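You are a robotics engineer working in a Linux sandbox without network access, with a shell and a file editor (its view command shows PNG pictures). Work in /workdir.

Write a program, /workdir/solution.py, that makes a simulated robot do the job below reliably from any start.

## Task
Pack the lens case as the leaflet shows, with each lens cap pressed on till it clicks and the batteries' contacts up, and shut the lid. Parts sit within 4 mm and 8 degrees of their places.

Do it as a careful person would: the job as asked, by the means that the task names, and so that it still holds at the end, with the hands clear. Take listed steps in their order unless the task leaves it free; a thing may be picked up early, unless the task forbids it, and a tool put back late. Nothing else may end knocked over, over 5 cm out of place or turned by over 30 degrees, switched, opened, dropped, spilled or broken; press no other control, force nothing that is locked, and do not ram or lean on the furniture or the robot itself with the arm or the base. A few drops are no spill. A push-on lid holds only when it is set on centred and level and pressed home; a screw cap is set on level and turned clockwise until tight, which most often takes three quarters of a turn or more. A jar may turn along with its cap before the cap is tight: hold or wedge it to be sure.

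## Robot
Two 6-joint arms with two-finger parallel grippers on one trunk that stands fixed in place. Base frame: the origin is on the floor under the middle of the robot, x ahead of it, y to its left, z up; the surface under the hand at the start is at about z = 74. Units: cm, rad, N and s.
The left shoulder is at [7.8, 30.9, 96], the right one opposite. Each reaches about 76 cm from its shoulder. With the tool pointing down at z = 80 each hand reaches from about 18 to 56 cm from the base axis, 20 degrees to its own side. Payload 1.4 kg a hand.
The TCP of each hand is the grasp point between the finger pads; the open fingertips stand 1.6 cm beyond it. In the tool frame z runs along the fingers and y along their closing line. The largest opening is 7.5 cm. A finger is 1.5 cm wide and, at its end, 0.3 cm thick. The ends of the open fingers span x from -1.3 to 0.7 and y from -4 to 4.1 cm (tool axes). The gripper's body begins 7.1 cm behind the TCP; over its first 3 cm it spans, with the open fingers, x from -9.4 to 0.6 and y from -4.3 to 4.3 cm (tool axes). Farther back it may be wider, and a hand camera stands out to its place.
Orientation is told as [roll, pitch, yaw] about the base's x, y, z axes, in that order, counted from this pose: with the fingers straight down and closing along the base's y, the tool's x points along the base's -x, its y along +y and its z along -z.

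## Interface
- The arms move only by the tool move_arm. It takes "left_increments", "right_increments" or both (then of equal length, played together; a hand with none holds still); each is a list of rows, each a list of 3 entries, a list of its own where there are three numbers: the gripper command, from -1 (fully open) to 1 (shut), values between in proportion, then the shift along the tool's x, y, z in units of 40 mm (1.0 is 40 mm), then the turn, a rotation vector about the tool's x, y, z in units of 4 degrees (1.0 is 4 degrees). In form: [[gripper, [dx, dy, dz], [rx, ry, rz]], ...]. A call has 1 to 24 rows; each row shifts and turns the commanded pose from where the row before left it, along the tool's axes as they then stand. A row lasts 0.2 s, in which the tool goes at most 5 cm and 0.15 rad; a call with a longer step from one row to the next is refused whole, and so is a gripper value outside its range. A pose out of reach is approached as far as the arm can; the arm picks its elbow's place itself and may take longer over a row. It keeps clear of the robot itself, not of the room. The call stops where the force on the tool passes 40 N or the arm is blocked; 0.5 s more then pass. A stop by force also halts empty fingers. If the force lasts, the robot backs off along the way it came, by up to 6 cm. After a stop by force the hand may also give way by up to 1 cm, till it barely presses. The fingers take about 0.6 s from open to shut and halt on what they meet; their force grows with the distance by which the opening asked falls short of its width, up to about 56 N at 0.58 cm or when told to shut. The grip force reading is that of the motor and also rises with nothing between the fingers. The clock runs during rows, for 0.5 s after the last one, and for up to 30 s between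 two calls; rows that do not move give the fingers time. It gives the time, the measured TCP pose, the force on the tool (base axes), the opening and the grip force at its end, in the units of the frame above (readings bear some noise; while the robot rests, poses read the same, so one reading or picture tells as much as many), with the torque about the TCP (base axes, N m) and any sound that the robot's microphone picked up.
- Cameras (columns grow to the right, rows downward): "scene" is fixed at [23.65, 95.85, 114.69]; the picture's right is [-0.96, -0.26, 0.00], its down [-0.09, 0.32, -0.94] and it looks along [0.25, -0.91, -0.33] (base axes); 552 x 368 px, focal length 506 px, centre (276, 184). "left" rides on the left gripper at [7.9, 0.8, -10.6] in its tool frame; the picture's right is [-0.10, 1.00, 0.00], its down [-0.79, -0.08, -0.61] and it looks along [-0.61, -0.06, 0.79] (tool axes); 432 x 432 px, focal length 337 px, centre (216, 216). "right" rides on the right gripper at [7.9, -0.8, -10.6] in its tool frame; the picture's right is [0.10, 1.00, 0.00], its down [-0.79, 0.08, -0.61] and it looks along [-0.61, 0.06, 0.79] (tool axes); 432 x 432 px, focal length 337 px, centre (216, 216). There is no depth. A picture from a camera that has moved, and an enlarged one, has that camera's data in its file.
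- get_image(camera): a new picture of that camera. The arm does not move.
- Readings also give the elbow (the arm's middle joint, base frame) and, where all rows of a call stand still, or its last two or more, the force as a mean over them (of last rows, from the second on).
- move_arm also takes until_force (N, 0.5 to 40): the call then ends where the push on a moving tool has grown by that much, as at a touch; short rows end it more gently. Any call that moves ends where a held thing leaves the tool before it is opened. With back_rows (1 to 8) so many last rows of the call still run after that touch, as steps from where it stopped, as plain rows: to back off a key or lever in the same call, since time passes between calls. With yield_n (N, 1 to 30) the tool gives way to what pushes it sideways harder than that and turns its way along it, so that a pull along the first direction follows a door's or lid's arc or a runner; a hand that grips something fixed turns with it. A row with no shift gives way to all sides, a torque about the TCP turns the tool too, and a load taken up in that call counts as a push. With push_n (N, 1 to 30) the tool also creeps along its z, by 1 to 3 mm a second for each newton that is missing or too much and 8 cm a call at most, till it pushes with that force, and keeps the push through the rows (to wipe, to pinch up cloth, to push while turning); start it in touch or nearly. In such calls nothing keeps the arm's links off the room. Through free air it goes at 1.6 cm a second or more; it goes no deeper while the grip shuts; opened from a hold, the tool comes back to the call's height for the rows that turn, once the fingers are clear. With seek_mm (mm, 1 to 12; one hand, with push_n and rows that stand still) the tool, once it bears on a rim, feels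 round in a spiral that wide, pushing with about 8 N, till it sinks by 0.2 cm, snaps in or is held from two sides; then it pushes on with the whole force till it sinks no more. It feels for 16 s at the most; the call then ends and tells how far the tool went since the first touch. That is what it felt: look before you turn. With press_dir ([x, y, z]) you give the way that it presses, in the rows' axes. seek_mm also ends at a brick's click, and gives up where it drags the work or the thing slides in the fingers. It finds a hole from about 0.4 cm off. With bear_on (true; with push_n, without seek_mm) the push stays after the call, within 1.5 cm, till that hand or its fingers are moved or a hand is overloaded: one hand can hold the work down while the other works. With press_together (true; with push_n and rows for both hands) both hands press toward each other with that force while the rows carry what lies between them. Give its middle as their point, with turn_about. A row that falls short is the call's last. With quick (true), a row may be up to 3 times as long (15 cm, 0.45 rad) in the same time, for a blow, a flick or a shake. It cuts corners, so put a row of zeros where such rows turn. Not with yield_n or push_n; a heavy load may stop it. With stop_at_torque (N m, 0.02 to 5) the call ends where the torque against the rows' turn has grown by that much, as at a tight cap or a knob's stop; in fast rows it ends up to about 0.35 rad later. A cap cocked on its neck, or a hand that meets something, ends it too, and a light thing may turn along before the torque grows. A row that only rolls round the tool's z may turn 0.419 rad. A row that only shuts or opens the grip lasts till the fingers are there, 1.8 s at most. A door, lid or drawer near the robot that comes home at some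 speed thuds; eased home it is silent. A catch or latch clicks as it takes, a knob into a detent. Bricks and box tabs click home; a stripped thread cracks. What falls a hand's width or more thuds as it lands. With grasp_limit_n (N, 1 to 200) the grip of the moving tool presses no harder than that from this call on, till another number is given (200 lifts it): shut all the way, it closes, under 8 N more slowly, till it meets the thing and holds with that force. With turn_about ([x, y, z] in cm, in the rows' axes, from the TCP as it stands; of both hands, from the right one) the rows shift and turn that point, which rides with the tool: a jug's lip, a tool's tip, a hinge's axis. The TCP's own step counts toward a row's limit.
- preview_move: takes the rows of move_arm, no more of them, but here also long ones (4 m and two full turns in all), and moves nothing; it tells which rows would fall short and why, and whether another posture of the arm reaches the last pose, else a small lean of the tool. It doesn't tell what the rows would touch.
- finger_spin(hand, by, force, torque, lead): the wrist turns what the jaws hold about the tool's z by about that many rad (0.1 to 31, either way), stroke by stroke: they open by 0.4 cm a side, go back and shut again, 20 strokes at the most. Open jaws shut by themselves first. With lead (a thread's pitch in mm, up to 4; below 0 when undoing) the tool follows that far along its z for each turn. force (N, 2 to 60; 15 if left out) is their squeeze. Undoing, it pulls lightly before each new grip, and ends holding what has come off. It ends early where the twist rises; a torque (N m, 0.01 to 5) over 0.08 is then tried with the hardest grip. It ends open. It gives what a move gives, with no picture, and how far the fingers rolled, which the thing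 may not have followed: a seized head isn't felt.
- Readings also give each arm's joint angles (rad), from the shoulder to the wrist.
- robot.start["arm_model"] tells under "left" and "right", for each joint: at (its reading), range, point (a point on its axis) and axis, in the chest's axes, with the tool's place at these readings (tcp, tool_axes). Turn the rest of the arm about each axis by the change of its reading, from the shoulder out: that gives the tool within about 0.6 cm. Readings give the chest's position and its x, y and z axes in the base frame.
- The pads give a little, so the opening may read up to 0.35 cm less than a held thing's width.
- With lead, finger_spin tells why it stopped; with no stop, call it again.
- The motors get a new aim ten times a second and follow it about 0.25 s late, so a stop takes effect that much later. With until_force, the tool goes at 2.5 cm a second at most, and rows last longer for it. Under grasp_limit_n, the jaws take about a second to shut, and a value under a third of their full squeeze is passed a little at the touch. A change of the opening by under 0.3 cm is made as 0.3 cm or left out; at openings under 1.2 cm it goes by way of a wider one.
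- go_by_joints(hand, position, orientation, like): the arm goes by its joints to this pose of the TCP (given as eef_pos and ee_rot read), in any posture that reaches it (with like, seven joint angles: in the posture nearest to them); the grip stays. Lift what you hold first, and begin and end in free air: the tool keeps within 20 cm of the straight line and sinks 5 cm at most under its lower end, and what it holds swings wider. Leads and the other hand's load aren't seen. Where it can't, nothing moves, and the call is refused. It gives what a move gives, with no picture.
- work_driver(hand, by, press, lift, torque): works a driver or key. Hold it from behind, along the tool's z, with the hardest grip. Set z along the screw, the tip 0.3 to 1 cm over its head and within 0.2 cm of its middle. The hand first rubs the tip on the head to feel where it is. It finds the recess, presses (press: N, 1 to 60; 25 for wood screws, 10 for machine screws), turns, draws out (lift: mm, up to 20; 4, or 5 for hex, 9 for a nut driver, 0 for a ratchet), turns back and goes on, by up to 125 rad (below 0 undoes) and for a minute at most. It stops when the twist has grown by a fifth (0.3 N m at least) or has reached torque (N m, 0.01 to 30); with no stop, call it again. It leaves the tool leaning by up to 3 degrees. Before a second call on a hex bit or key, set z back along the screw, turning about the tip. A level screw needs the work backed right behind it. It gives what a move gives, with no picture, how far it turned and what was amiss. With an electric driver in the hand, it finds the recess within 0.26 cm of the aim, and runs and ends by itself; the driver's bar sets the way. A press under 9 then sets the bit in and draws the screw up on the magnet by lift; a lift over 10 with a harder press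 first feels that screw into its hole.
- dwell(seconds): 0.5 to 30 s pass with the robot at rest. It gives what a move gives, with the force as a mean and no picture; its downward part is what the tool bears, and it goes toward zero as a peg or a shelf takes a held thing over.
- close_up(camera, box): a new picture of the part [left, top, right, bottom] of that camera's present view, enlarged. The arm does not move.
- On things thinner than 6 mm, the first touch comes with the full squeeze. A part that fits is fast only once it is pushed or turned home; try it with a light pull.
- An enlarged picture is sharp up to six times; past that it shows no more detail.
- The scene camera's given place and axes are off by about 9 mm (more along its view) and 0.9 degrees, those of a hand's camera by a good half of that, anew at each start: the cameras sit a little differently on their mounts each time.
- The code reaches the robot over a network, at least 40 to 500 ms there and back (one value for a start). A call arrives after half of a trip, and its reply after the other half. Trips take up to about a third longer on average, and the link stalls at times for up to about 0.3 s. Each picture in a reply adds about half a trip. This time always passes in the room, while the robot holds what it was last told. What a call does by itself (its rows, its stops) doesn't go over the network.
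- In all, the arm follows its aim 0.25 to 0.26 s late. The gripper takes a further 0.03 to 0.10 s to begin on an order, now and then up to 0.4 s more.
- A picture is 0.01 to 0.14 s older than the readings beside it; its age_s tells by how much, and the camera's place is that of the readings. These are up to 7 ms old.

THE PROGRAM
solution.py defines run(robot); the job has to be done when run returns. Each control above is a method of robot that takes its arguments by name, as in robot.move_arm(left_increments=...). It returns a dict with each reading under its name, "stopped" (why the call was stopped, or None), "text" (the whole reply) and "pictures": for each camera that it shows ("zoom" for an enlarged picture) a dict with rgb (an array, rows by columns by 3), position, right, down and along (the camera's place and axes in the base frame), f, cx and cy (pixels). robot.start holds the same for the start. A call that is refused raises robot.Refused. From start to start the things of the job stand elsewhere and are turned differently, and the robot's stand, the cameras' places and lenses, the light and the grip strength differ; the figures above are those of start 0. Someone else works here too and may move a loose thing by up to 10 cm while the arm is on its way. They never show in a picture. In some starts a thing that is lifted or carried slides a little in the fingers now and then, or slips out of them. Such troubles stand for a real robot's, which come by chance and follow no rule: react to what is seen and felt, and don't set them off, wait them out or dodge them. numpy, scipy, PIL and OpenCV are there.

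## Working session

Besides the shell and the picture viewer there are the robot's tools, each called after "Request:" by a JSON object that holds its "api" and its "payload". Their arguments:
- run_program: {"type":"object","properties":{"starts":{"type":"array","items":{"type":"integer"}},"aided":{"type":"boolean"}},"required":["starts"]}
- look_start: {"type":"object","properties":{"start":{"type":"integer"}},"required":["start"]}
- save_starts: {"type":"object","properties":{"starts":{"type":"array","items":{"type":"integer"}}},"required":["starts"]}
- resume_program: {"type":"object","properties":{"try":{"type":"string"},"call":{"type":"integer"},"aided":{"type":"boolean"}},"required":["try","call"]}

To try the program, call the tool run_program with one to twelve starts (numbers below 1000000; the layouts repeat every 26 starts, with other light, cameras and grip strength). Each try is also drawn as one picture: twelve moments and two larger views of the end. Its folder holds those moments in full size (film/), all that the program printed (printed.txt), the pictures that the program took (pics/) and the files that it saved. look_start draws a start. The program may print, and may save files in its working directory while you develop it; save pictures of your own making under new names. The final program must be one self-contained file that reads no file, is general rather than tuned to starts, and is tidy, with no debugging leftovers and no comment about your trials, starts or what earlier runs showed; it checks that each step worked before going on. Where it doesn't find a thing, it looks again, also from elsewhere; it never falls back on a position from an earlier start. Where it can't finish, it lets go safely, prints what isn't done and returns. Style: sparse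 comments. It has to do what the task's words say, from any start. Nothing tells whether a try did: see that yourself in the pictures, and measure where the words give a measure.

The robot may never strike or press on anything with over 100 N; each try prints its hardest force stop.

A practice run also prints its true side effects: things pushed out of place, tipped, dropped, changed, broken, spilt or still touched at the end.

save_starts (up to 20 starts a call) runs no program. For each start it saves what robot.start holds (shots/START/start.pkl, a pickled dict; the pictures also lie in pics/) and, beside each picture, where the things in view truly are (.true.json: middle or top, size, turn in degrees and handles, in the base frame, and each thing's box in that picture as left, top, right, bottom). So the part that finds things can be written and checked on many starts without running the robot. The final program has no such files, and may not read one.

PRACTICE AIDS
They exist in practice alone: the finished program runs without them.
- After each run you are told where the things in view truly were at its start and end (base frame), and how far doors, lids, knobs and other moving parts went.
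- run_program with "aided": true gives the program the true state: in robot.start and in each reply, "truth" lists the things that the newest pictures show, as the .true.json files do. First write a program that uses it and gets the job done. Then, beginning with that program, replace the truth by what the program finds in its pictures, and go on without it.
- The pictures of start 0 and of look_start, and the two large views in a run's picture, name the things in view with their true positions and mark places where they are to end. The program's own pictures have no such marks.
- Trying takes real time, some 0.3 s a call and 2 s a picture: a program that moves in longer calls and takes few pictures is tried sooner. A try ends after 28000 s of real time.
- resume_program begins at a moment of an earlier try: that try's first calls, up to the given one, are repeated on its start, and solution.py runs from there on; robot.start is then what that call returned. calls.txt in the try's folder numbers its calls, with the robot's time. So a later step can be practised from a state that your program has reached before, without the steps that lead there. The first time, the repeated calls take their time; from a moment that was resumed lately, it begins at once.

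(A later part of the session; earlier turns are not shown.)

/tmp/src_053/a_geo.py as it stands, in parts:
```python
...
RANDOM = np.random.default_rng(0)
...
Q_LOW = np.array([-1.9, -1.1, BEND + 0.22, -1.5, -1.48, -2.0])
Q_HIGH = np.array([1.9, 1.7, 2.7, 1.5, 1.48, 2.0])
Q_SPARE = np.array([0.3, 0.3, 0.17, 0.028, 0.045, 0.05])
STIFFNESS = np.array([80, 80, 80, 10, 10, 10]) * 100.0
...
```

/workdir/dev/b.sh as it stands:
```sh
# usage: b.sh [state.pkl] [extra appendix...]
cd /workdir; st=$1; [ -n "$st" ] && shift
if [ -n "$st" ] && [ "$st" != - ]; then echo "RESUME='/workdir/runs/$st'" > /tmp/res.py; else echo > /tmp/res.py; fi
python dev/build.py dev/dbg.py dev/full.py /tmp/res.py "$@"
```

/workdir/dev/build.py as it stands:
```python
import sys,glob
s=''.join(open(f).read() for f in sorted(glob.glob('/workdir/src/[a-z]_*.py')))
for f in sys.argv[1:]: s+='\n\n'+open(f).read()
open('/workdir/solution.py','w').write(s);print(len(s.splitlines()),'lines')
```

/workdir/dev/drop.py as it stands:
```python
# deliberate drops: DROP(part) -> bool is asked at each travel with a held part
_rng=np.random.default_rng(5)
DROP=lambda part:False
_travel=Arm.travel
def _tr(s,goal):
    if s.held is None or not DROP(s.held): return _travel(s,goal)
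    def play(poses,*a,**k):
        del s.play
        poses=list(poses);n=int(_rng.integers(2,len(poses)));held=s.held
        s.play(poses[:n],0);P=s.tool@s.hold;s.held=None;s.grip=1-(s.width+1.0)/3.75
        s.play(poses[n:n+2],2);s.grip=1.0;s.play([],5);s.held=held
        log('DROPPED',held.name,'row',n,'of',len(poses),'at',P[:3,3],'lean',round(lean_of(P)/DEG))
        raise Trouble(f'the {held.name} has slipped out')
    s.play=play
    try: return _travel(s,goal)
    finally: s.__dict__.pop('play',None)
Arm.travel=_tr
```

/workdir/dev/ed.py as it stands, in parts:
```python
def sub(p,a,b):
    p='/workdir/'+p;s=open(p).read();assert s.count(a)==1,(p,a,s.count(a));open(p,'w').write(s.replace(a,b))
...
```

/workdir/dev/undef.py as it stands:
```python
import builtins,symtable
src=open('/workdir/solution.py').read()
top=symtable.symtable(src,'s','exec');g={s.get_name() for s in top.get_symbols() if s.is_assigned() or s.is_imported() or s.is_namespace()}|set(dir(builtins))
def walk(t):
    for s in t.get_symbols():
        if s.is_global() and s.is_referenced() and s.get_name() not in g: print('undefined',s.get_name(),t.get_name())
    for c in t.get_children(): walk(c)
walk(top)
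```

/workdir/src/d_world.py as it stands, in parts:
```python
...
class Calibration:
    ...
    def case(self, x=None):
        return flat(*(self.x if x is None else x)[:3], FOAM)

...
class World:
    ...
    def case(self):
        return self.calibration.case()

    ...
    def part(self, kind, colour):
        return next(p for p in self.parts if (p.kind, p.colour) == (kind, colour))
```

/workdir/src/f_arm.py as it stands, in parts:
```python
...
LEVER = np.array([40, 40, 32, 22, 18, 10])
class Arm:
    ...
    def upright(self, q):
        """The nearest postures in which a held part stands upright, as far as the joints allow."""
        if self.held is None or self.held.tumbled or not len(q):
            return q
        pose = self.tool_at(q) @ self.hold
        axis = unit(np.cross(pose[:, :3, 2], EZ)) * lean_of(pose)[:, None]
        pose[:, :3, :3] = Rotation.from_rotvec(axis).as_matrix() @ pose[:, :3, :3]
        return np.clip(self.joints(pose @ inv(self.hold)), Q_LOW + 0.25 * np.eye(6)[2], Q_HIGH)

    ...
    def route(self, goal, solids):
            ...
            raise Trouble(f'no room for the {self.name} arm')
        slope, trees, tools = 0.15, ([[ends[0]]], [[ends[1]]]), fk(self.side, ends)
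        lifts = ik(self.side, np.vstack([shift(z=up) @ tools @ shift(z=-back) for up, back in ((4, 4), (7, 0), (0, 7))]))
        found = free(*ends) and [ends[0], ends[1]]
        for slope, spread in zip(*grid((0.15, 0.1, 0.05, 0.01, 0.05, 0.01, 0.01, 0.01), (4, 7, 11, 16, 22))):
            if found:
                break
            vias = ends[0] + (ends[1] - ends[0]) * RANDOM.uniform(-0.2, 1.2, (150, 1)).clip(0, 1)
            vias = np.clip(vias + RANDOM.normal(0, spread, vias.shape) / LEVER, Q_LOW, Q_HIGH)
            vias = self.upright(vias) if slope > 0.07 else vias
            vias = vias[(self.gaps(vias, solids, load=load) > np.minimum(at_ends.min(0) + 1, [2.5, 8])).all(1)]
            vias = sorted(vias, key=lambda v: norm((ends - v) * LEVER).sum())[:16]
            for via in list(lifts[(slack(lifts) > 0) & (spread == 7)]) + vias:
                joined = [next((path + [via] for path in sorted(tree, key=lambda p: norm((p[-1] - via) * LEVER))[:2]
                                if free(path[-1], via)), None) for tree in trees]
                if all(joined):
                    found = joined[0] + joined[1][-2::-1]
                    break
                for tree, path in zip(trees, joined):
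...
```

```bash
cd /workdir/dev; cat > e.py <<'E'
from ed import *
sub('src/a_geo.py','''Q_SPARE =''','''# Near the arm's full stretch the joints' friction reads as a large force.
Q_BENT = Q_LOW + [0, 0, 0.25, 0, 0, 0]
Q_SPARE =''')
sub('src/f_arm.py','Q_LOW + 0.25 * np.eye(6)[2]','Q_BENT')
sub('src/f_arm.py','''            vias = np.clip(vias + RANDOM.normal(0, spread, vias.shape) / LEVER, Q_LOW, Q_HIGH)
            vias = self.upright(vias) if slope > 0.07 else vias
''','''            vias = vias + RANDOM.normal(0, spread, vias.shape) / LEVER
            vias = self.upright(np.clip(vias, Q_BENT, Q_HIGH)) if slope > 0.07 else np.clip(vias, Q_LOW, Q_HIGH)
''')
E
python e.py; cd ..; cat src/b_edges.py src/c_models.py
```

```text
# Pictures, and models made of edge points that are matched against them.

def lookup(image, u, v):
    u, v = np.atleast_2d(u - 0.5).astype(np.float32), np.atleast_2d(v - 0.5).astype(np.float32)
    return cv2.remap(image, u, v, cv2.INTER_LINEAR, borderValue=(np.nan,) * 4)


class View:
    """A hand camera's picture as log colour; what the gripper hides is NaN."""

    def __init__(self, picture, arm):
        self.arm, self.q, self.width = arm, arm.q.copy(), arm.width
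        self.f, self.centre = picture['f'], np.array([picture['cx'], picture['cy']])
        rgb = np.asarray(picture['rgb'], np.float32)
        self.size = np.array(rgb.shape[1::-1])
        self.log = cv2.GaussianBlur(np.log((rgb + 12) / (330 - rgb)), (0, 0), 0.7)

    @property
    def tool(self):
        return self.arm.tool_at(self.q)

    @property
    def pose(self):
        return self.tool @ self.arm.mount

    def pixels(self, points):
        depth = np.where(points[..., 2:] > 1, points[..., 2:], np.nan)
        return points[..., :2] / depth * self.f + self.centre

    def hide(self, corners, margin):
        """Blanks the outline of a convex body whose corners are given in the camera's frame."""
        points = corners[:, :2] / np.maximum(corners[:, 2:], 0.5) * self.f + self.centre
        hull = cv2.convexHull(np.clip(points, -2e4, 2e4).astype(np.int32))
        mask = np.zeros(self.log.shape[:2], np.uint8)
        cv2.fillConvexPoly(mask, hull, 1)
        cv2.polylines(mask, [hull], True, 1, max(1, int(2 * margin * self.f)))
        self.log[mask > 0] = np.nan

    def hide_gripper(self, margin=0.012):
        for hull in gripper_hulls(self.width):
            self.hide(apply(inv(self.arm.mount), hull), margin)

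    def without(self, solids):
        view = copy.copy(self)
        view.log = self.log.copy()
        for solid in solids:
            view.hide(apply(inv(self.pose), solid.corners()), 0.01)
        return view

    def colours(self, T, points):
        """Log colour at points of a model whose pose in the world is T."""
        uv = np.nan_to_num(self.pixels(apply(inv(self.pose) @ T, points)), nan=-9)
        chunks = [lookup(self.log, *uv[k:k + 30000].T)[0] for k in range(0, len(uv), 30000)]
        return np.vstack(chunks + [np.zeros((0, 3))])


class Edges:
    """Each point has a place, a tangent, a way outward, a face that must be seen, one that must not,
    and the colour step expected from outside to inside (zero where any step will do)."""

    def __init__(self, *pieces):
        self.rows = np.vstack(pieces)
        self.place, self.tangent, self.out, self.front, self.back, self.step = np.split(self.rows, 6, 1)

    def moved(self, T):
        return edge_rows(apply(T, self.place), *[v @ T[:3, :3].T for v in (self.tangent, self.out, self.front, self.back)],
                         self.step)

    def facing(self, eye):
        ray = unit(eye[..., None, :] - self.place)
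        return ((ray * self.front).sum(-1) > 0.12) & ((ray * self.back).sum(-1) <= 0.05)


def edge_rows(*columns):
    return np.hstack(np.broadcast_arrays(*[np.atleast_2d(c) for c in columns]))


def circle(x, y, z, radius, count):
    a = np.arange(count) * 2 * np.pi / count
    out = np.c_[np.cos(a), np.sin(a), 0 * a]
    return out * radius + [x, y, z], np.cross(EZ, out), out


def oblong(x, y, z, length, width, spacing):
    parts = []
    for out, half, across in ((EX, length, width), (EY, width, length)):
        count = max(1, int(round(across / spacing)))
        along = (np.arange(count)[:, None] + 0.5 - count / 2) / count * (across - 0.1)
        for sign in (1, -1):
            tangent = np.cross(EZ, sign * out)
            parts.append(edge_rows([x, y, z] + sign * out * half / 2 + along * tangent, tangent, sign * out))
    return np.split(np.vstack(parts), 3, 1)


def marking(curve, step):
    return edge_rows(*curve, EZ, 0 * EZ, unit(step))


def top_edge(curve, step):
    place, tangent, out = curve
    return edge_rows(place, tangent, unit(out + EZ), EZ, out, unit(step))


def side_edge(curve, step, inside=1):
    """A level line on an upright face; inside is +1 where the inside lies above it."""
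    place, tangent, out = curve
    return edge_rows(place, tangent, inside * unit(out - EZ), out, 0 * EZ, unit(step))


def match(view, model, poses, gap):
    """For each pose in the world, how well the picture shows the model's steps, from -1 to 1."""
    if not len(poses):
        return np.zeros(0)
    channels, which = np.unique(model.step, axis=0, return_inverse=True)
    blur = max(0.3, 0.4 * gap * view.f / np.median(norm(poses[::17, :3, 3] - view.pose[:3, 3])))
    images = [cv2.GaussianBlur(view.log @ c.astype(np.float32) if c.any() else view.log, (0, 0), blur) for c in channels]
    lens = np.array([[view.f, 0, view.centre[0], 0], [0, view.f, view.centre[1], 0], [0, 0, 1, 0]])
    sums = []
    for start in range(0, len(poses), 2000):
        T = inv(view.pose) @ poses[start:start + 2000]
        P, eye = (lens @ T).astype(np.float32), inv(T)[:, :3, 3]
        eye = (eye / norm(eye)[:, None]).astype(np.float32)
        total, count, due = np.zeros((3, len(T)))
        for k, image in enumerate(images):
            pick = which.ravel() == k
            sides = []
            for sign in (-1, 1):
                X = np.c_[model.place[pick] + sign * gap * model.out[pick], np.ones(pick.sum())].T.astype(np.float32)
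                depth = 1 / np.maximum(P[:, 2] @ X, 1e-3)
                sides.append(lookup(image, P[:, 0] @ X * depth, P[:, 1] @ X * depth))
            step = sides[0] - sides[1] if image.ndim == 2 else 0.6 * norm(sides[0] - sides[1]) - 0.05
            facing = (eye @ model.front[pick].T.astype(np.float32) > 0.12) \
                & (eye @ model.back[pick].T.astype(np.float32) <= 0.05)
            seen = facing & (step == step)
            total += np.where(seen, np.clip(step * 3.3, -1, 1), 0).sum(1)
            count += seen.sum(1)
            due += facing.sum(1)
        sums.append([total, count, due])
    total, count, due = np.hstack(sums)
    return total / (0.65 * count + 0.35 * np.maximum(due, 0.8 * due.max()) + 1e-6)


def find_edges(view, model, T, reach):
    """Looks up to reach (cm) across each edge of the model, posed at T in the camera's frame."""
    index = np.flatnonzero(model.facing(inv(T)[:3, 3]))
    X = apply(T, model.place[index])
    uv = view.pixels(X)
    along = unit(view.pixels(X + 0.01 * model.tangent[index] @ T[:3, :3].T) - uv)
    normal = np.c_[-along[:, 1], along[:, 0]]
    normal *= np.sign(((view.pixels(X + 0.01 * model.out[index] @ T[:3, :3].T) - uv) * normal).sum(1))[:, None]
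    keep = np.all((uv > 0) & (uv < view.size), 1) & np.isfinite(normal[:, 0])
    index, X, uv, normal = index[keep], X[keep], uv[keep], normal[keep]
    if not len(index):
        return index, uv, normal, np.zeros(0, bool)
    pixels = np.maximum(reach * view.f / X[:, 2], 2.0)
    pitch = np.maximum(pixels / 14, 0.5)
    offsets = np.arange(-17, 18) * pitch[:, None]
    line = lookup(view.log, uv[:, :1] + offsets * normal[:, :1], uv[:, 1:] + offsets * normal[:, 1:])
    step, offsets = line[:, :-4] - line[:, 4:], offsets[:, 3:-3]
    clear = np.isfinite(step[:, 11:20, 0]).all(1)
    step = np.nan_to_num(step)
    size, wanted = norm(step), model.step[index]
    strength = np.where(wanted.any(1)[:, None], (step * wanted[:, None]).sum(2), size)
    before, peak, after = strength[:, :-2], strength[:, 1:-1], strength[:, 2:]
    chroma = np.abs(wanted.sum(1))[:, None] < 0.9
    good = (peak >= before) & (peak > after) & (peak > 0.09) & (np.abs(offsets) <= pixels[:, None]) \
        & (peak > np.where(chroma, 0.15, 0.6) * size[:, 1:-1])
    merit = good * np.sqrt(np.abs(peak)) * np.exp(-0.7 * (offsets / pixels[:, None]) ** 2)
    at = np.arange(len(index)), merit.argmax(1)
    fine = 0.5 * (before[at] - after[at]) / np.minimum(before[at] - 2 * peak[at] + after[at], -1e-6)
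    found = uv + (offsets[at] + np.clip(fine, -1, 1) * pitch)[:, None] * normal
    return index[clear], found[clear], normal[clear], good[at][clear]


class Fit:
    """Moves a model from the pose T (camera frame) onto the picture's edges. The pose is expected at
    prior, with the covariance doubt along and about the model's axes."""

    def __init__(self, view, model, T, reaches, doubt, prior=None):
        prior, firmness = T if prior is None else prior, np.linalg.inv(doubt)
        self.info = np.zeros((6, 6))
        for reach in reaches:
            self.support, self.count, self.seen, self.index = 0.0, 0, 0.0, []
            index, found, normal, good = find_edges(view, model, T, reach)
            if good.sum() < 6:
                break
            place, found, normal = model.place[index[good]], found[good], normal[good]
            for _ in range(3):
                X = apply(T, place)
                scale = view.f / X[:, 2]
                error = np.nan_to_num(((found - view.pixels(X)) * normal).sum(1), nan=99)
                push = np.c_[normal, -(normal * X[:, :2]).sum(1) / X[:, 2]] * scale[:, None] @ T[:3, :3]
                J = np.c_[push, np.cross(place, push)]
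                weight = 0.5 / (np.maximum(reach * scale / 3, 0.6) ** 2 + error ** 2)
                self.info = J.T @ (J * weight[:, None])
                pull = J.T @ (weight * error) - firmness @ to_twist(inv(prior) @ T)
                T = T @ from_twist(np.linalg.solve(self.info + firmness, pull))
            self.index = index[good][np.abs(error) < np.maximum(0.05 * scale, 0.9)]
            self.count = len(self.index)
            self.support = self.count / len(index)
            self.seen = len(index) / max(1, model.facing(inv(T)[:3, 3]).sum())
        self.pose, self.world = T, view.pose @ T
        self.doubt = np.linalg.inv(self.info + firmness)


def doubt(*sigma):
    return np.diag(np.square(sigma))


def outer_doubt(T, *sigma):
    """The same for a model at the pose T, given along and about the outer frame's axes."""
    R = np.kron(np.eye(2), T[:3, :3])
    return R.T @ doubt(*sigma) @ R


def climb(view, model, poses, middle, steps):
    """Moves each pose to the best of random ones near it, by steps (cm, rad) that shrink. Square poses stay square."""
    for move, swing in steps:
        twists = RANDOM.normal(size=(80, 6)) * np.repeat([move, swing], 3) * np.linspace(0, 1.5, 80)[:, None]
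        changes = np.where(is_square(poses)[:, None, None, None], from_twist(twists * [1, 1, 1, 0, 0, 1]), from_twist(twists))
        pivots = shift(*(poses @ middle)[:, :3, 3].T)[:, None]
        trials = pivots @ changes @ inv(pivots) @ poses[:, None]
        scores = match(view, model, trials.reshape(-1, 4, 4), 0.8 * move).reshape(len(poses), -1)
        poses = trials[np.arange(len(poses)), scores.argmax(1)]
    return poses, scores.max(1)


# The things of the job. A part's frame is at the middle of its foot, the case's at the middle of its foam's top,
# with x along the hinge and y toward it.

ANY = (0, 0, 0)
ON_DARK = {'red': (1, -0.3, -0.3), 'yellow': (1, 0.8, -0.4), 'green': (-0.3, 1, 0.1), 'white': (1, 1, 1),
           'orange': (1, 0.5, -0.2), 'blue': (0, 0.4, 1), 'grey': (1, 1, 1)}
ON_TABLE = {'red': (1, -0.6, -0.4), 'yellow': (0.6, 0.4, -1), 'green': (-0.65, 1, -0.35), 'white': (1, 0.6, 0.2),
            'orange': (1, 0, -1), 'blue': (-1, 0, 1), 'grey': (-1, 0, 1), 'gold': (0.5, 0.3, -1),
            'black': (0.45, -0.25, -1)}
HUES = {'red': ((0.55, -0.15), (2, 0.1)), 'yellow': ((0.15, 0.5), (0.35, 1.6)), 'green': ((-0.4, 0.25), (-1.6, 1.4)),
        'white': ((-0.25, -0.25), (0.15, 0.15))}
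LENSES = {'red': (5.5, 4.8, -10.72), 'yellow': (5.1, 5.2, -3.42), 'green': (4.7, 5.5, 3.88), 'white': (4.3, 5.8, 11.18)}
FILTERS = {'orange': -11.5, 'blue': -7.5, 'grey': -3.5}
RACK_SLOTS, RACK_FLOOR = (-4.2, 0, 4.2), 0.6
WELL_Y, SLOT_Y, POCKET_Y, POCKETS = 4.2, -3.8, -4.0, (3.5, 10.3)
FOAM, DEPTH = TABLE + 3.8, 3.0
HINGE, LID_LENGTH, LID_DEPTH = 8.9, 17.6, 4.4
LID_OPEN, LID_AJAR = 108 * DEG, 60 * DEG
CAP_HEIGHT, CAP_DEPTH = 1.4, 1.1


def has_hue(logs, colour, within=0.3):
    """HUES gives each paint's range of (red - green, green - blue); yellow is paler still in full sun."""
    a, b = np.array(HUES[colour])
    chroma = -np.diff(logs, axis=-1) - a
    bleached = np.clip(logs.max(-1) - 0.3, 0, 0.3) * (colour == 'yellow')
    return norm(chroma - np.clip(chroma @ (b - a) / ((b - a) @ (b - a)), -bleached, 1)[..., None] * (b - a)) < within


def case_edges():
    labels = [marking(oblong(x, 0.7, -0.15, 2.65, 0.76, 0.33), ON_DARK[c]) for c, (_, _, x) in LENSES.items()]
    labels += [marking(oblong(x, -7.34, -0.15, 2.24, 0.94, 0.33), ON_DARK[c]) for c, x in FILTERS.items()]
    return Edges(*labels, marking(oblong(0, 0, -0.15, 29.98, 16.37, 0.8), (-1, -0.1, 0.5)))


def bevelled_top(radius, height, count, step):
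    """The outline of a round top with a bevelled edge: either of the bevel's rims, as the view has it."""
    place, tangent, out = circle(0, 0, height, radius, count)
    bevel = unit(out + EZ)
    return (edge_rows(place - 0.12 * EZ, tangent, bevel, bevel, out, unit(step)),
            edge_rows(place - 0.12 * out, tangent, bevel, EZ, bevel - 0.07 * EZ, unit(step)))


def lens_edges(colour, count):
    r, h = LENSES[colour][0] / 2, LENSES[colour][1]
    place, tangent, out = circle(0, 0, h - 1.3, r + 0.04, count)
    return Edges(edge_rows(place, tangent, unit(out + EZ), unit(out + 0.3 * EZ), out - 0.07 * EZ, unit(ON_TABLE[colour])),
                 side_edge(circle(0, 0, h - 2, r + 0.03, count), ON_DARK[colour]),
                 side_edge(circle(0, 0, h - 1.25, r - 0.22, count), ON_DARK[colour], -1),
                 side_edge(circle(0, 0, 0.36, r - 0.02, count // 2), ON_TABLE['black']),
                 *bevelled_top(r - 0.31, h + 0.02, count // 2, ON_TABLE['black']))


def cap_edges(colour, count, step=None):
    r, step = LENSES[colour][0] / 2, step or ON_TABLE[colour]
    return Edges(*bevelled_top(r, CAP_HEIGHT, count, step), side_edge(circle(0, 0, 0, r, count), step))


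def contact_edges(spacing):
    return [marking(oblong(x, 0, 5.22, 0.4, 0.81, spacing), ON_TABLE['gold']) for x in (-0.81, 0, 0.81)]


def battery_edges(spacing, step=ON_TABLE['white']):
    return Edges(*contact_edges(spacing), top_edge(oblong(0, 0, 5.1, 3.78, 2.18, 1.6 * spacing), step),
                 side_edge(oblong(0, 0, 0.1, 3.78, 2.18, 1.6 * spacing), step))


def battery_marks():
    """What tells a battery's ends apart: the contacts, and two lines of print near them on each broad face."""
    x, face, z = grid(span(1.3, 0.1), (-1, 1), (3.02, 4.12))
    return Edges(*contact_edges(0.2), edge_rows(np.c_[x, 1.1 * face, z], EZ, EX, face[:, None] * EY, 0 * EZ, ANY))


def rack_edges(spacing):
    outline = [edge(oblong(0, 0, z, 13, 7.2, spacing), (1, 0.2, -1)) for edge, z in ((top_edge, 2), (side_edge, 0))]
    return Edges(*outline)


def box_lines(size, spacing, least=3):
    """For each of a box's twelve edges: points, their tangent, and the two faces that meet there."""
    axes, half = np.eye(3), np.array(size) / 2
    for k, first, second in zip(*grid(range(3), (-1, 1), (-1, 1))):
        a, b = first * axes[k - 1], second * axes[k - 2]
        along = np.linspace(-0.8, 0.8, int(max(size[k] / spacing, least)))[:, None]
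        yield (a + b + EZ + axes[k] * along) * half - 0.02 * (a + b), axes[k], a, b


def drum_lines(radius, heights, end, count):
    """The same for a cylinder's rim at one end, and for its side taken as count flat strips."""
    place, tangent, out = circle(0, 0, 0, radius, count)
    wide = (np.pi / count + 0.02) * tangent
    return [(place - 0.05 * out + end * EZ, tangent, out, np.sign(end - heights[0]) * EZ)] \
        + [(place + z * EZ, EZ, out + wide, out - wide) for z in heights]


def outline_edges(lines, step):
    """Edges that count where just one of their two faces is seen."""
    return [edge_rows(place, tangent, unit(a + b), *faces[::order], unit(step)) for place, tangent, a, b in lines
            for faces in [(a - 0.1 * b, b - 0.1 * a)] for order in (1, -1)]


def box_edges(size, spacing):
    """All twelve edges of a box, each seen while one of its two faces is."""
    return Edges(*[edge_rows(place, tangent, unit(a + b), front, back, ANY)
                   for place, tangent, a, b in box_lines(size, spacing, 7) for front, back in ((a, 0 * a), (b, a))])


def tumbled_edges(kind, colour, size, count, step=None):
    """A part's outline and marks as seen from any side."""
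    r, h, spacing = size[0] / 2, size[2], 18 / count
    step = step or (ANY if kind == 'lens' or colour in ('', 'grey') else ON_TABLE[colour])
    if kind == 'lens':
        lines = drum_lines(r, np.arange(0.7, h - 2, 2 * spacing), 0.3, count)
        marks = outline_edges(drum_lines(r - 0.31, [h - 0.6], h - 0.05, count), ANY)
        marks += [side_edge(circle(0, 0, h - 2, r + 0.03, count), ON_DARK[colour]), marking(circle(0, 0, h, r - 0.68, count // 2), ANY)]
        for radius, back in ((r + 0.04, EZ), (r - 0.25, -EZ)):
            place, tangent, out = circle(0, 0, h - 1.27, radius, count)
            marks.append(edge_rows(place, tangent, unit(EZ - 0.3 * out), out, back, unit(ON_DARK[colour])))
    elif kind == 'cap':
        lines = drum_lines(r, [0.45], 0.03, count) + drum_lines(r, [0.95], h - 0.05, count)
        place, tangent, out = circle(0, 0, h - 0.1, r - 0.04, count // 2)
        marks = [edge_rows(*circle(0, 0, 0, r - 0.3, count), -EZ, 0 * EZ, ANY), edge_rows(place, tangent, unit(out - EZ), out, -EZ, ANY)]
    elif kind == 'filter':
        lines, window = box_lines(size, spacing), Edges(marking(oblong(0, 0, 0.2, 3.5, 3.5, spacing), -np.array(ON_DARK[colour])))
        marks = [window.moved(shift(z=h / 2) @ turn(1, angle)) for angle in (np.pi / 2, -np.pi / 2)]
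    else:
        lines, marks = box_lines(size - [0.06, 0.06, 0], spacing), contact_edges(spacing) * (count > 12)
    return Edges(*outline_edges(lines, step), *marks)


def finger_edges():
    outer = np.array([[0.64, 3.945, 1.6], [0.655, 4.42, -1.16], [0.685, 5.76, -4.41]])
    inner = np.array([[0.48, 3.742, 1.6], [-0.53, 3.75, 1.63], [-1.83, 3.77, 0.26], [-4.94, 3.96, -3.32]])
    lines = [(a, b, 8, EY) for a, b in zip(outer, outer[1:])] + [(a, b, 6, -EY) for a, b in zip(inner, inner[1:])]
    rows = []
    for mirror in ([1, 1, 1], [1, -1, 1]):
        for a, b, count, out in lines + [(outer[0], inner[0], 3, EZ)]:
            place = a + (b - a) * np.linspace(0.15, 0.85, count)[:, None]
            rows.append(edge_rows(place * mirror, unit(b - a) * mirror, out * mirror, unit(EX - EZ), 0 * EZ,
                                  unit([-0.7, -1, -1.3])))
    return Edges(*rows)


def gripper_hulls(width):
    """Convex pieces of the gripper as its own camera sees it, in the tool frame."""
    front = [[0.65, 0.2, 1.63], [0.6, 0, 1.63], [-0.55, 0, 1.65], [-1.85, 0, 0.3], [-3.1, 0.05, -1.2], [0.67, 0.7, -1.2]]
    back = [[-3.1, 0.05, -1.2], [0.67, 0.7, -1.2], [-5, 0.2, -3.3], [-9.5, 0.4, -4.3], [0.7, 2.8, -5.8], [0.7, 0.3, -6.5]]
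    hulls = [(np.array(piece) + [0, width / 2, 0]) * [1, sign, 1] for piece in (front, back) for sign in (1, -1)]
    return hulls + [np.c_[tuple(grid([0.8, -9.5], [-6.5, 6.5], [-5.9, -10]))]]


def lid_edges():
    """The lid's outline against whatever lies beyond it, and its label."""
    rows = [edge_rows(place - HINGE * EY, tangent, unit(a + b), *faces, unit(ON_TABLE['orange']))
            for place, tangent, a, b in box_lines((31, 17.4, 3.9), 1.0) if (a + b)[1] < 1 for faces in ((a, b), (b, a))]
    return Edges(*rows, marking(oblong(0, 0.2 - HINGE, 3.9, 10.15, 3.05, 0.6), ON_TABLE['blue']))


CASE_EDGES, FINGER_EDGES, LID_EDGES = case_edges(), finger_edges(), lid_edges()


class Solid:
    """A box, given by its pose and its ranges, whose upright corners are rounded by radius."""

    def __init__(self, pose, xs, ys, zs, radius=0.0, owner=None):
        ranges = np.array([xs, ys, zs], float)
        self.pose, self.half = pose @ shift(*ranges.mean(1)), np.ptp(ranges, axis=1) / 2
        self.radius, self.owner, self.inverse = float(radius), owner, inv(self.pose)
        self.core, self.reach = (self.half - [radius, radius, 0])[:, None], np.abs(self.pose[:3, :3]) @ self.half

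    def distance(self, points):
        shape, inverse = points.shape[:-1], self.inverse.astype(points.dtype)
        x, y, z = np.abs(inverse[:3, :3] @ points.reshape(-1, 3).T + inverse[:3, 3:]) - self.core.astype(points.dtype)
        side = np.sqrt(np.maximum(x, 0) ** 2 + np.maximum(y, 0) ** 2) + np.minimum(np.maximum(x, y), 0) - self.radius
        return (np.sqrt(np.maximum(side, 0) ** 2 + np.maximum(z, 0) ** 2) + np.minimum(np.maximum(side, z), 0)).reshape(shape)

    def corners(self, margin=0.0):
        if self.radius:
            return apply(self.pose, np.vstack([circle(0, 0, z * self.half[2], self.radius + margin, 20)[0] for z in (-1, 1)]))
        return apply(self.pose, np.c_[tuple(grid(*[(-h, h) for h in self.half + [margin, margin, 0]]))])

    def blocks(self, eye, points, margin=0.0):
        a, b = [p @ self.inverse[:3, :3].T + self.inverse[:3, 3] for p in (eye, points)]
        half = self.half + margin - [0.1 * self.radius, 0.1 * self.radius, 0]
        ray = np.where(np.abs(b - a) < 1e-9, 1e-9, b - a)
        near, far = (-half - a) / ray, (half - a) / ray
        return np.maximum(np.minimum(near, far).max(-1), 0) < np.minimum(np.maximum(near, far).min(-1), 0.995)


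def lid_frame(case, angle):
    """At the hinge, with the shut lid lying along -y and rising along z."""
    return case @ shift(y=HINGE) @ turn(0, -angle)


def case_solids(case, angle=LID_OPEN):
    lid = lid_frame(case, angle)
    return [Solid(case, (-15.5, 15.5), (-8.7, 8.9), (-3.8, 0), owner='case'),
            Solid(case, (-4.8, 4.8), (-11.4, -8.7), (-2.8, -0.6), owner='case'),
            Solid(lid, (-15.5, 15.5), (-LID_LENGTH, 0), (0, LID_DEPTH), owner='lid'),
            Solid(lid, (-2, 2), (-LID_LENGTH - 0.6, -LID_LENGTH), (-1.2, 1.5), owner='lid')]


class Thing:
    """A loose thing. Its pose is None while it hasn't been found. Once packed it has a seat in the case's frame;
    in the rack, a slot in the rack's. A part that may not be standing upright on either counts as tumbled."""

    def __init__(self, kind, colour, size, model, rough, gap, period=0.0):
        self.kind, self.colour, self.size = kind, colour, np.array(size, float)
        self.model, self.rough, self.gap, self.period = model, rough, gap, period
        self.name, self.middle = f'{colour} {kind}'.strip(), shift(z=size[2] / 2)
        self.close = cap_edges(colour, 64, ANY) if kind == 'cap' else battery_edges(0.2, ANY) if kind == 'battery' else model
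        self.pose, self.last_pose, self.seat, self.slot, self.tumbled, self.failures = None, None, None, None, False, 0

    def any_side(self, count, step=None):
        return tumbled_edges(self.kind, self.colour, self.size, count, step)

    def attitudes(self):
        """Poses of all kinds about the origin as the middle."""
        yaw, lean, spin = grid(np.arange(0, 360, 15), np.arange(0, 181, 22.5), np.arange(0, 180 if self.period else 1, 30))
        distinct = (lean % 180 > 0) | (spin == 0) & (yaw < 180 * bool(self.period) + 1)
        return (turn(2, yaw * DEG) @ turn(1, lean * DEG) @ turn(2, spin * DEG) @ inv(self.middle))[distinct]

    def lowest(self, poses):
        return apply(poses, self.solid(shift()).corners())[..., 2].min(-1)

    def solid(self, pose=None):
        x, y, z = self.size
        return Solid(self.pose if pose is None else pose, (-x / 2, x / 2), (-y / 2, y / 2), (0, z),
                     0.0 if self.period else x / 2, self)

    def seats(self):
        if self.kind == 'battery':
            return [shift(x, POCKET_Y, -DEPTH) for x in POCKETS]
        if self.kind == 'filter':
            return [shift(FILTERS[self.colour], SLOT_Y, -DEPTH)]
        _, height, x = LENSES[self.colour]
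        return [shift(x, WELL_Y, (height - CAP_DEPTH) * (self.kind == 'cap') - DEPTH)]

    def plausible(self, view, poses):
        """Those of the poses at which a point or two of the thing would have about the right colour."""
        if self.kind == 'cap':
            return poses[has_hue(view.colours(shift(z=CAP_HEIGHT), poses[:, :3, 3]), self.colour, 0.45)]
        if self.kind == 'lens' and self.colour != 'white':
            toward = unit((view.pose[:3, 3] - poses[:, :3, 3]) * [1, 1, 0]) * (self.size[0] / 2 - 0.05)
            return poses[np.any([has_hue(view.colours(shift(z=self.size[2] - drop), poses[:, :3, 3] + toward * out),
                                         self.colour, 0.4) for drop, out in ((1.4, 1), (1.1, 0.9), (1.7, 1.1))], 0)]
        if self.kind == 'rack':
            logs = [view.colours(shift(x, y, 2), poses[:, :3, 3]) for x, y in zip(*grid(span(2, 2), span(2, 2)))]
            poses = poses[np.sum([log[:, 0] > log[:, 2] + 0.1 for log in logs], 0) >= 4]
        if self.kind == 'battery':
            gold = [view.colours(shift(x, y, 5.2), poses[:, :3, 3]) @ unit(ON_TABLE['gold'])
                    for x, y in ((0, 0), (0.7, 0.7), (-0.7, 0.7), (0.7, -0.7), (-0.7, -0.7))]
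            poses = poses[gold[0] > np.sort(gold[1:], 0)[2] + 0.08]
        return (poses[:, None] @ turn(2, np.arange(0, self.period + 0.01, 0.21))).reshape(-1, 4, 4)

    def shows_paint(self, view, pose):
        """False where the picture shows another colour on a cap, or on the near side of a lens's ring."""
        if self.period:
            return True
        r, h = self.size[0] / 2, self.size[2]
        place, _, out = circle(0, 0, h - 1.6, r, 60) if self.kind == 'lens' else circle(0, 0, h / 2, r / 2, 60)
        near = (unit((inv(pose) @ view.pose)[:3, 3] - place) * out).sum(1) > (0.25 if self.kind == 'lens' else -1)
        logs = view.colours(pose, place[near])
        return has_hue(logs, self.colour, 0.55).sum() >= 0.3 * np.isfinite(logs[:, 0]).sum()

    def painted(self, view, model, fit, within):
        if self.kind not in ('lens', 'cap'):
            return True
        rows = [k for k in fit.index if self.kind == 'cap' or 1 < self.size[2] - model.place[k, 2] < 2.1]
        logs = view.colours(fit.world, (model.place - (0.15 if self.kind == 'lens' else 0.4) * model.out)[rows])
        return has_hue(logs, self.colour, within).sum() > 0.5 * max(len(rows), 10)


def twins(part):
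    """The turns of a part that leave it looking the same, but for those about its own z."""
    return part.middle @ turn(0, np.arange(4 if part.kind == 'filter' else 1) * np.pi / 2) @ inv(part.middle)


def make_parts():
    parts = [Thing('lens', c, (d, d, h), lens_edges(c, 64), lens_edges(c, 20), 0.3) for c, (d, h, _) in LENSES.items()]
    parts += [Thing('cap', c, (d, d, CAP_HEIGHT), cap_edges(c, 64), cap_edges(c, 20), 0.35)
              for c, (d, _, _) in LENSES.items()]
    parts += [Thing('filter', c, (0.8, 5, 5), box_edges((0.8, 5, 5), 0.3), None, 0.2, np.pi) for c in FILTERS]
    return parts + [Thing('battery', '', (3.8, 2.2, 5.2), battery_edges(0.2), battery_edges(0.8), 0.22, np.pi)
                    for _ in POCKETS]


SHEET = turn(0, 63 * DEG) @ shift(y=14.85)


def leaflet_edges():
    """The three pictures of the shut case in the leaflet's lower row."""
    rows = []
    for x, slant, length, width in ((-5.1, -0.25, 8.2, 4.6), (4.9, -0.25, 8.2, 4.6), (15.0, 0, 9.0, 5.4)):
        place, tangent, out = oblong(0, 0, 0, length, width, 2.0)
        T = SHEET @ flat(x, -7.4, slant, 0)
        R = T[:3, :3].T
        rows.append(edge_rows(apply(T, place), tangent @ R, out @ R, EZ @ R, 0 * EZ, unit((1, -0.4, -0.7))))
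    return Edges(*rows)
```

```bash
cd /workdir; cat > dev/stress.py <<'E'
# full job with forced drops: one lens, one battery and one cap or filter each start
_left=None
def DROP(part):
    global _left,_rng
    if _left is None:
        _rng=np.random.default_rng(int(abs(JOB.world.case[0,3])*1e4));_left={'lens':int(_rng.integers(4)),'battery':int(_rng.integers(2)),_rng.choice(['cap','filter']):int(_rng.integers(3))}
    if part.kind in _left:
        _left[part.kind]-=1
        return _left[part.kind]==-1
    return False
E
sed -i 's/n=int(_rng.integers(2,len(poses)));/n=int(_rng.integers(2,max(3,min(len(poses),16))));/' dev/drop.py; bash dev/b.sh - dev/drop.py dev/stress.py; python dev/undef.py
```

```text
2750 lines
```

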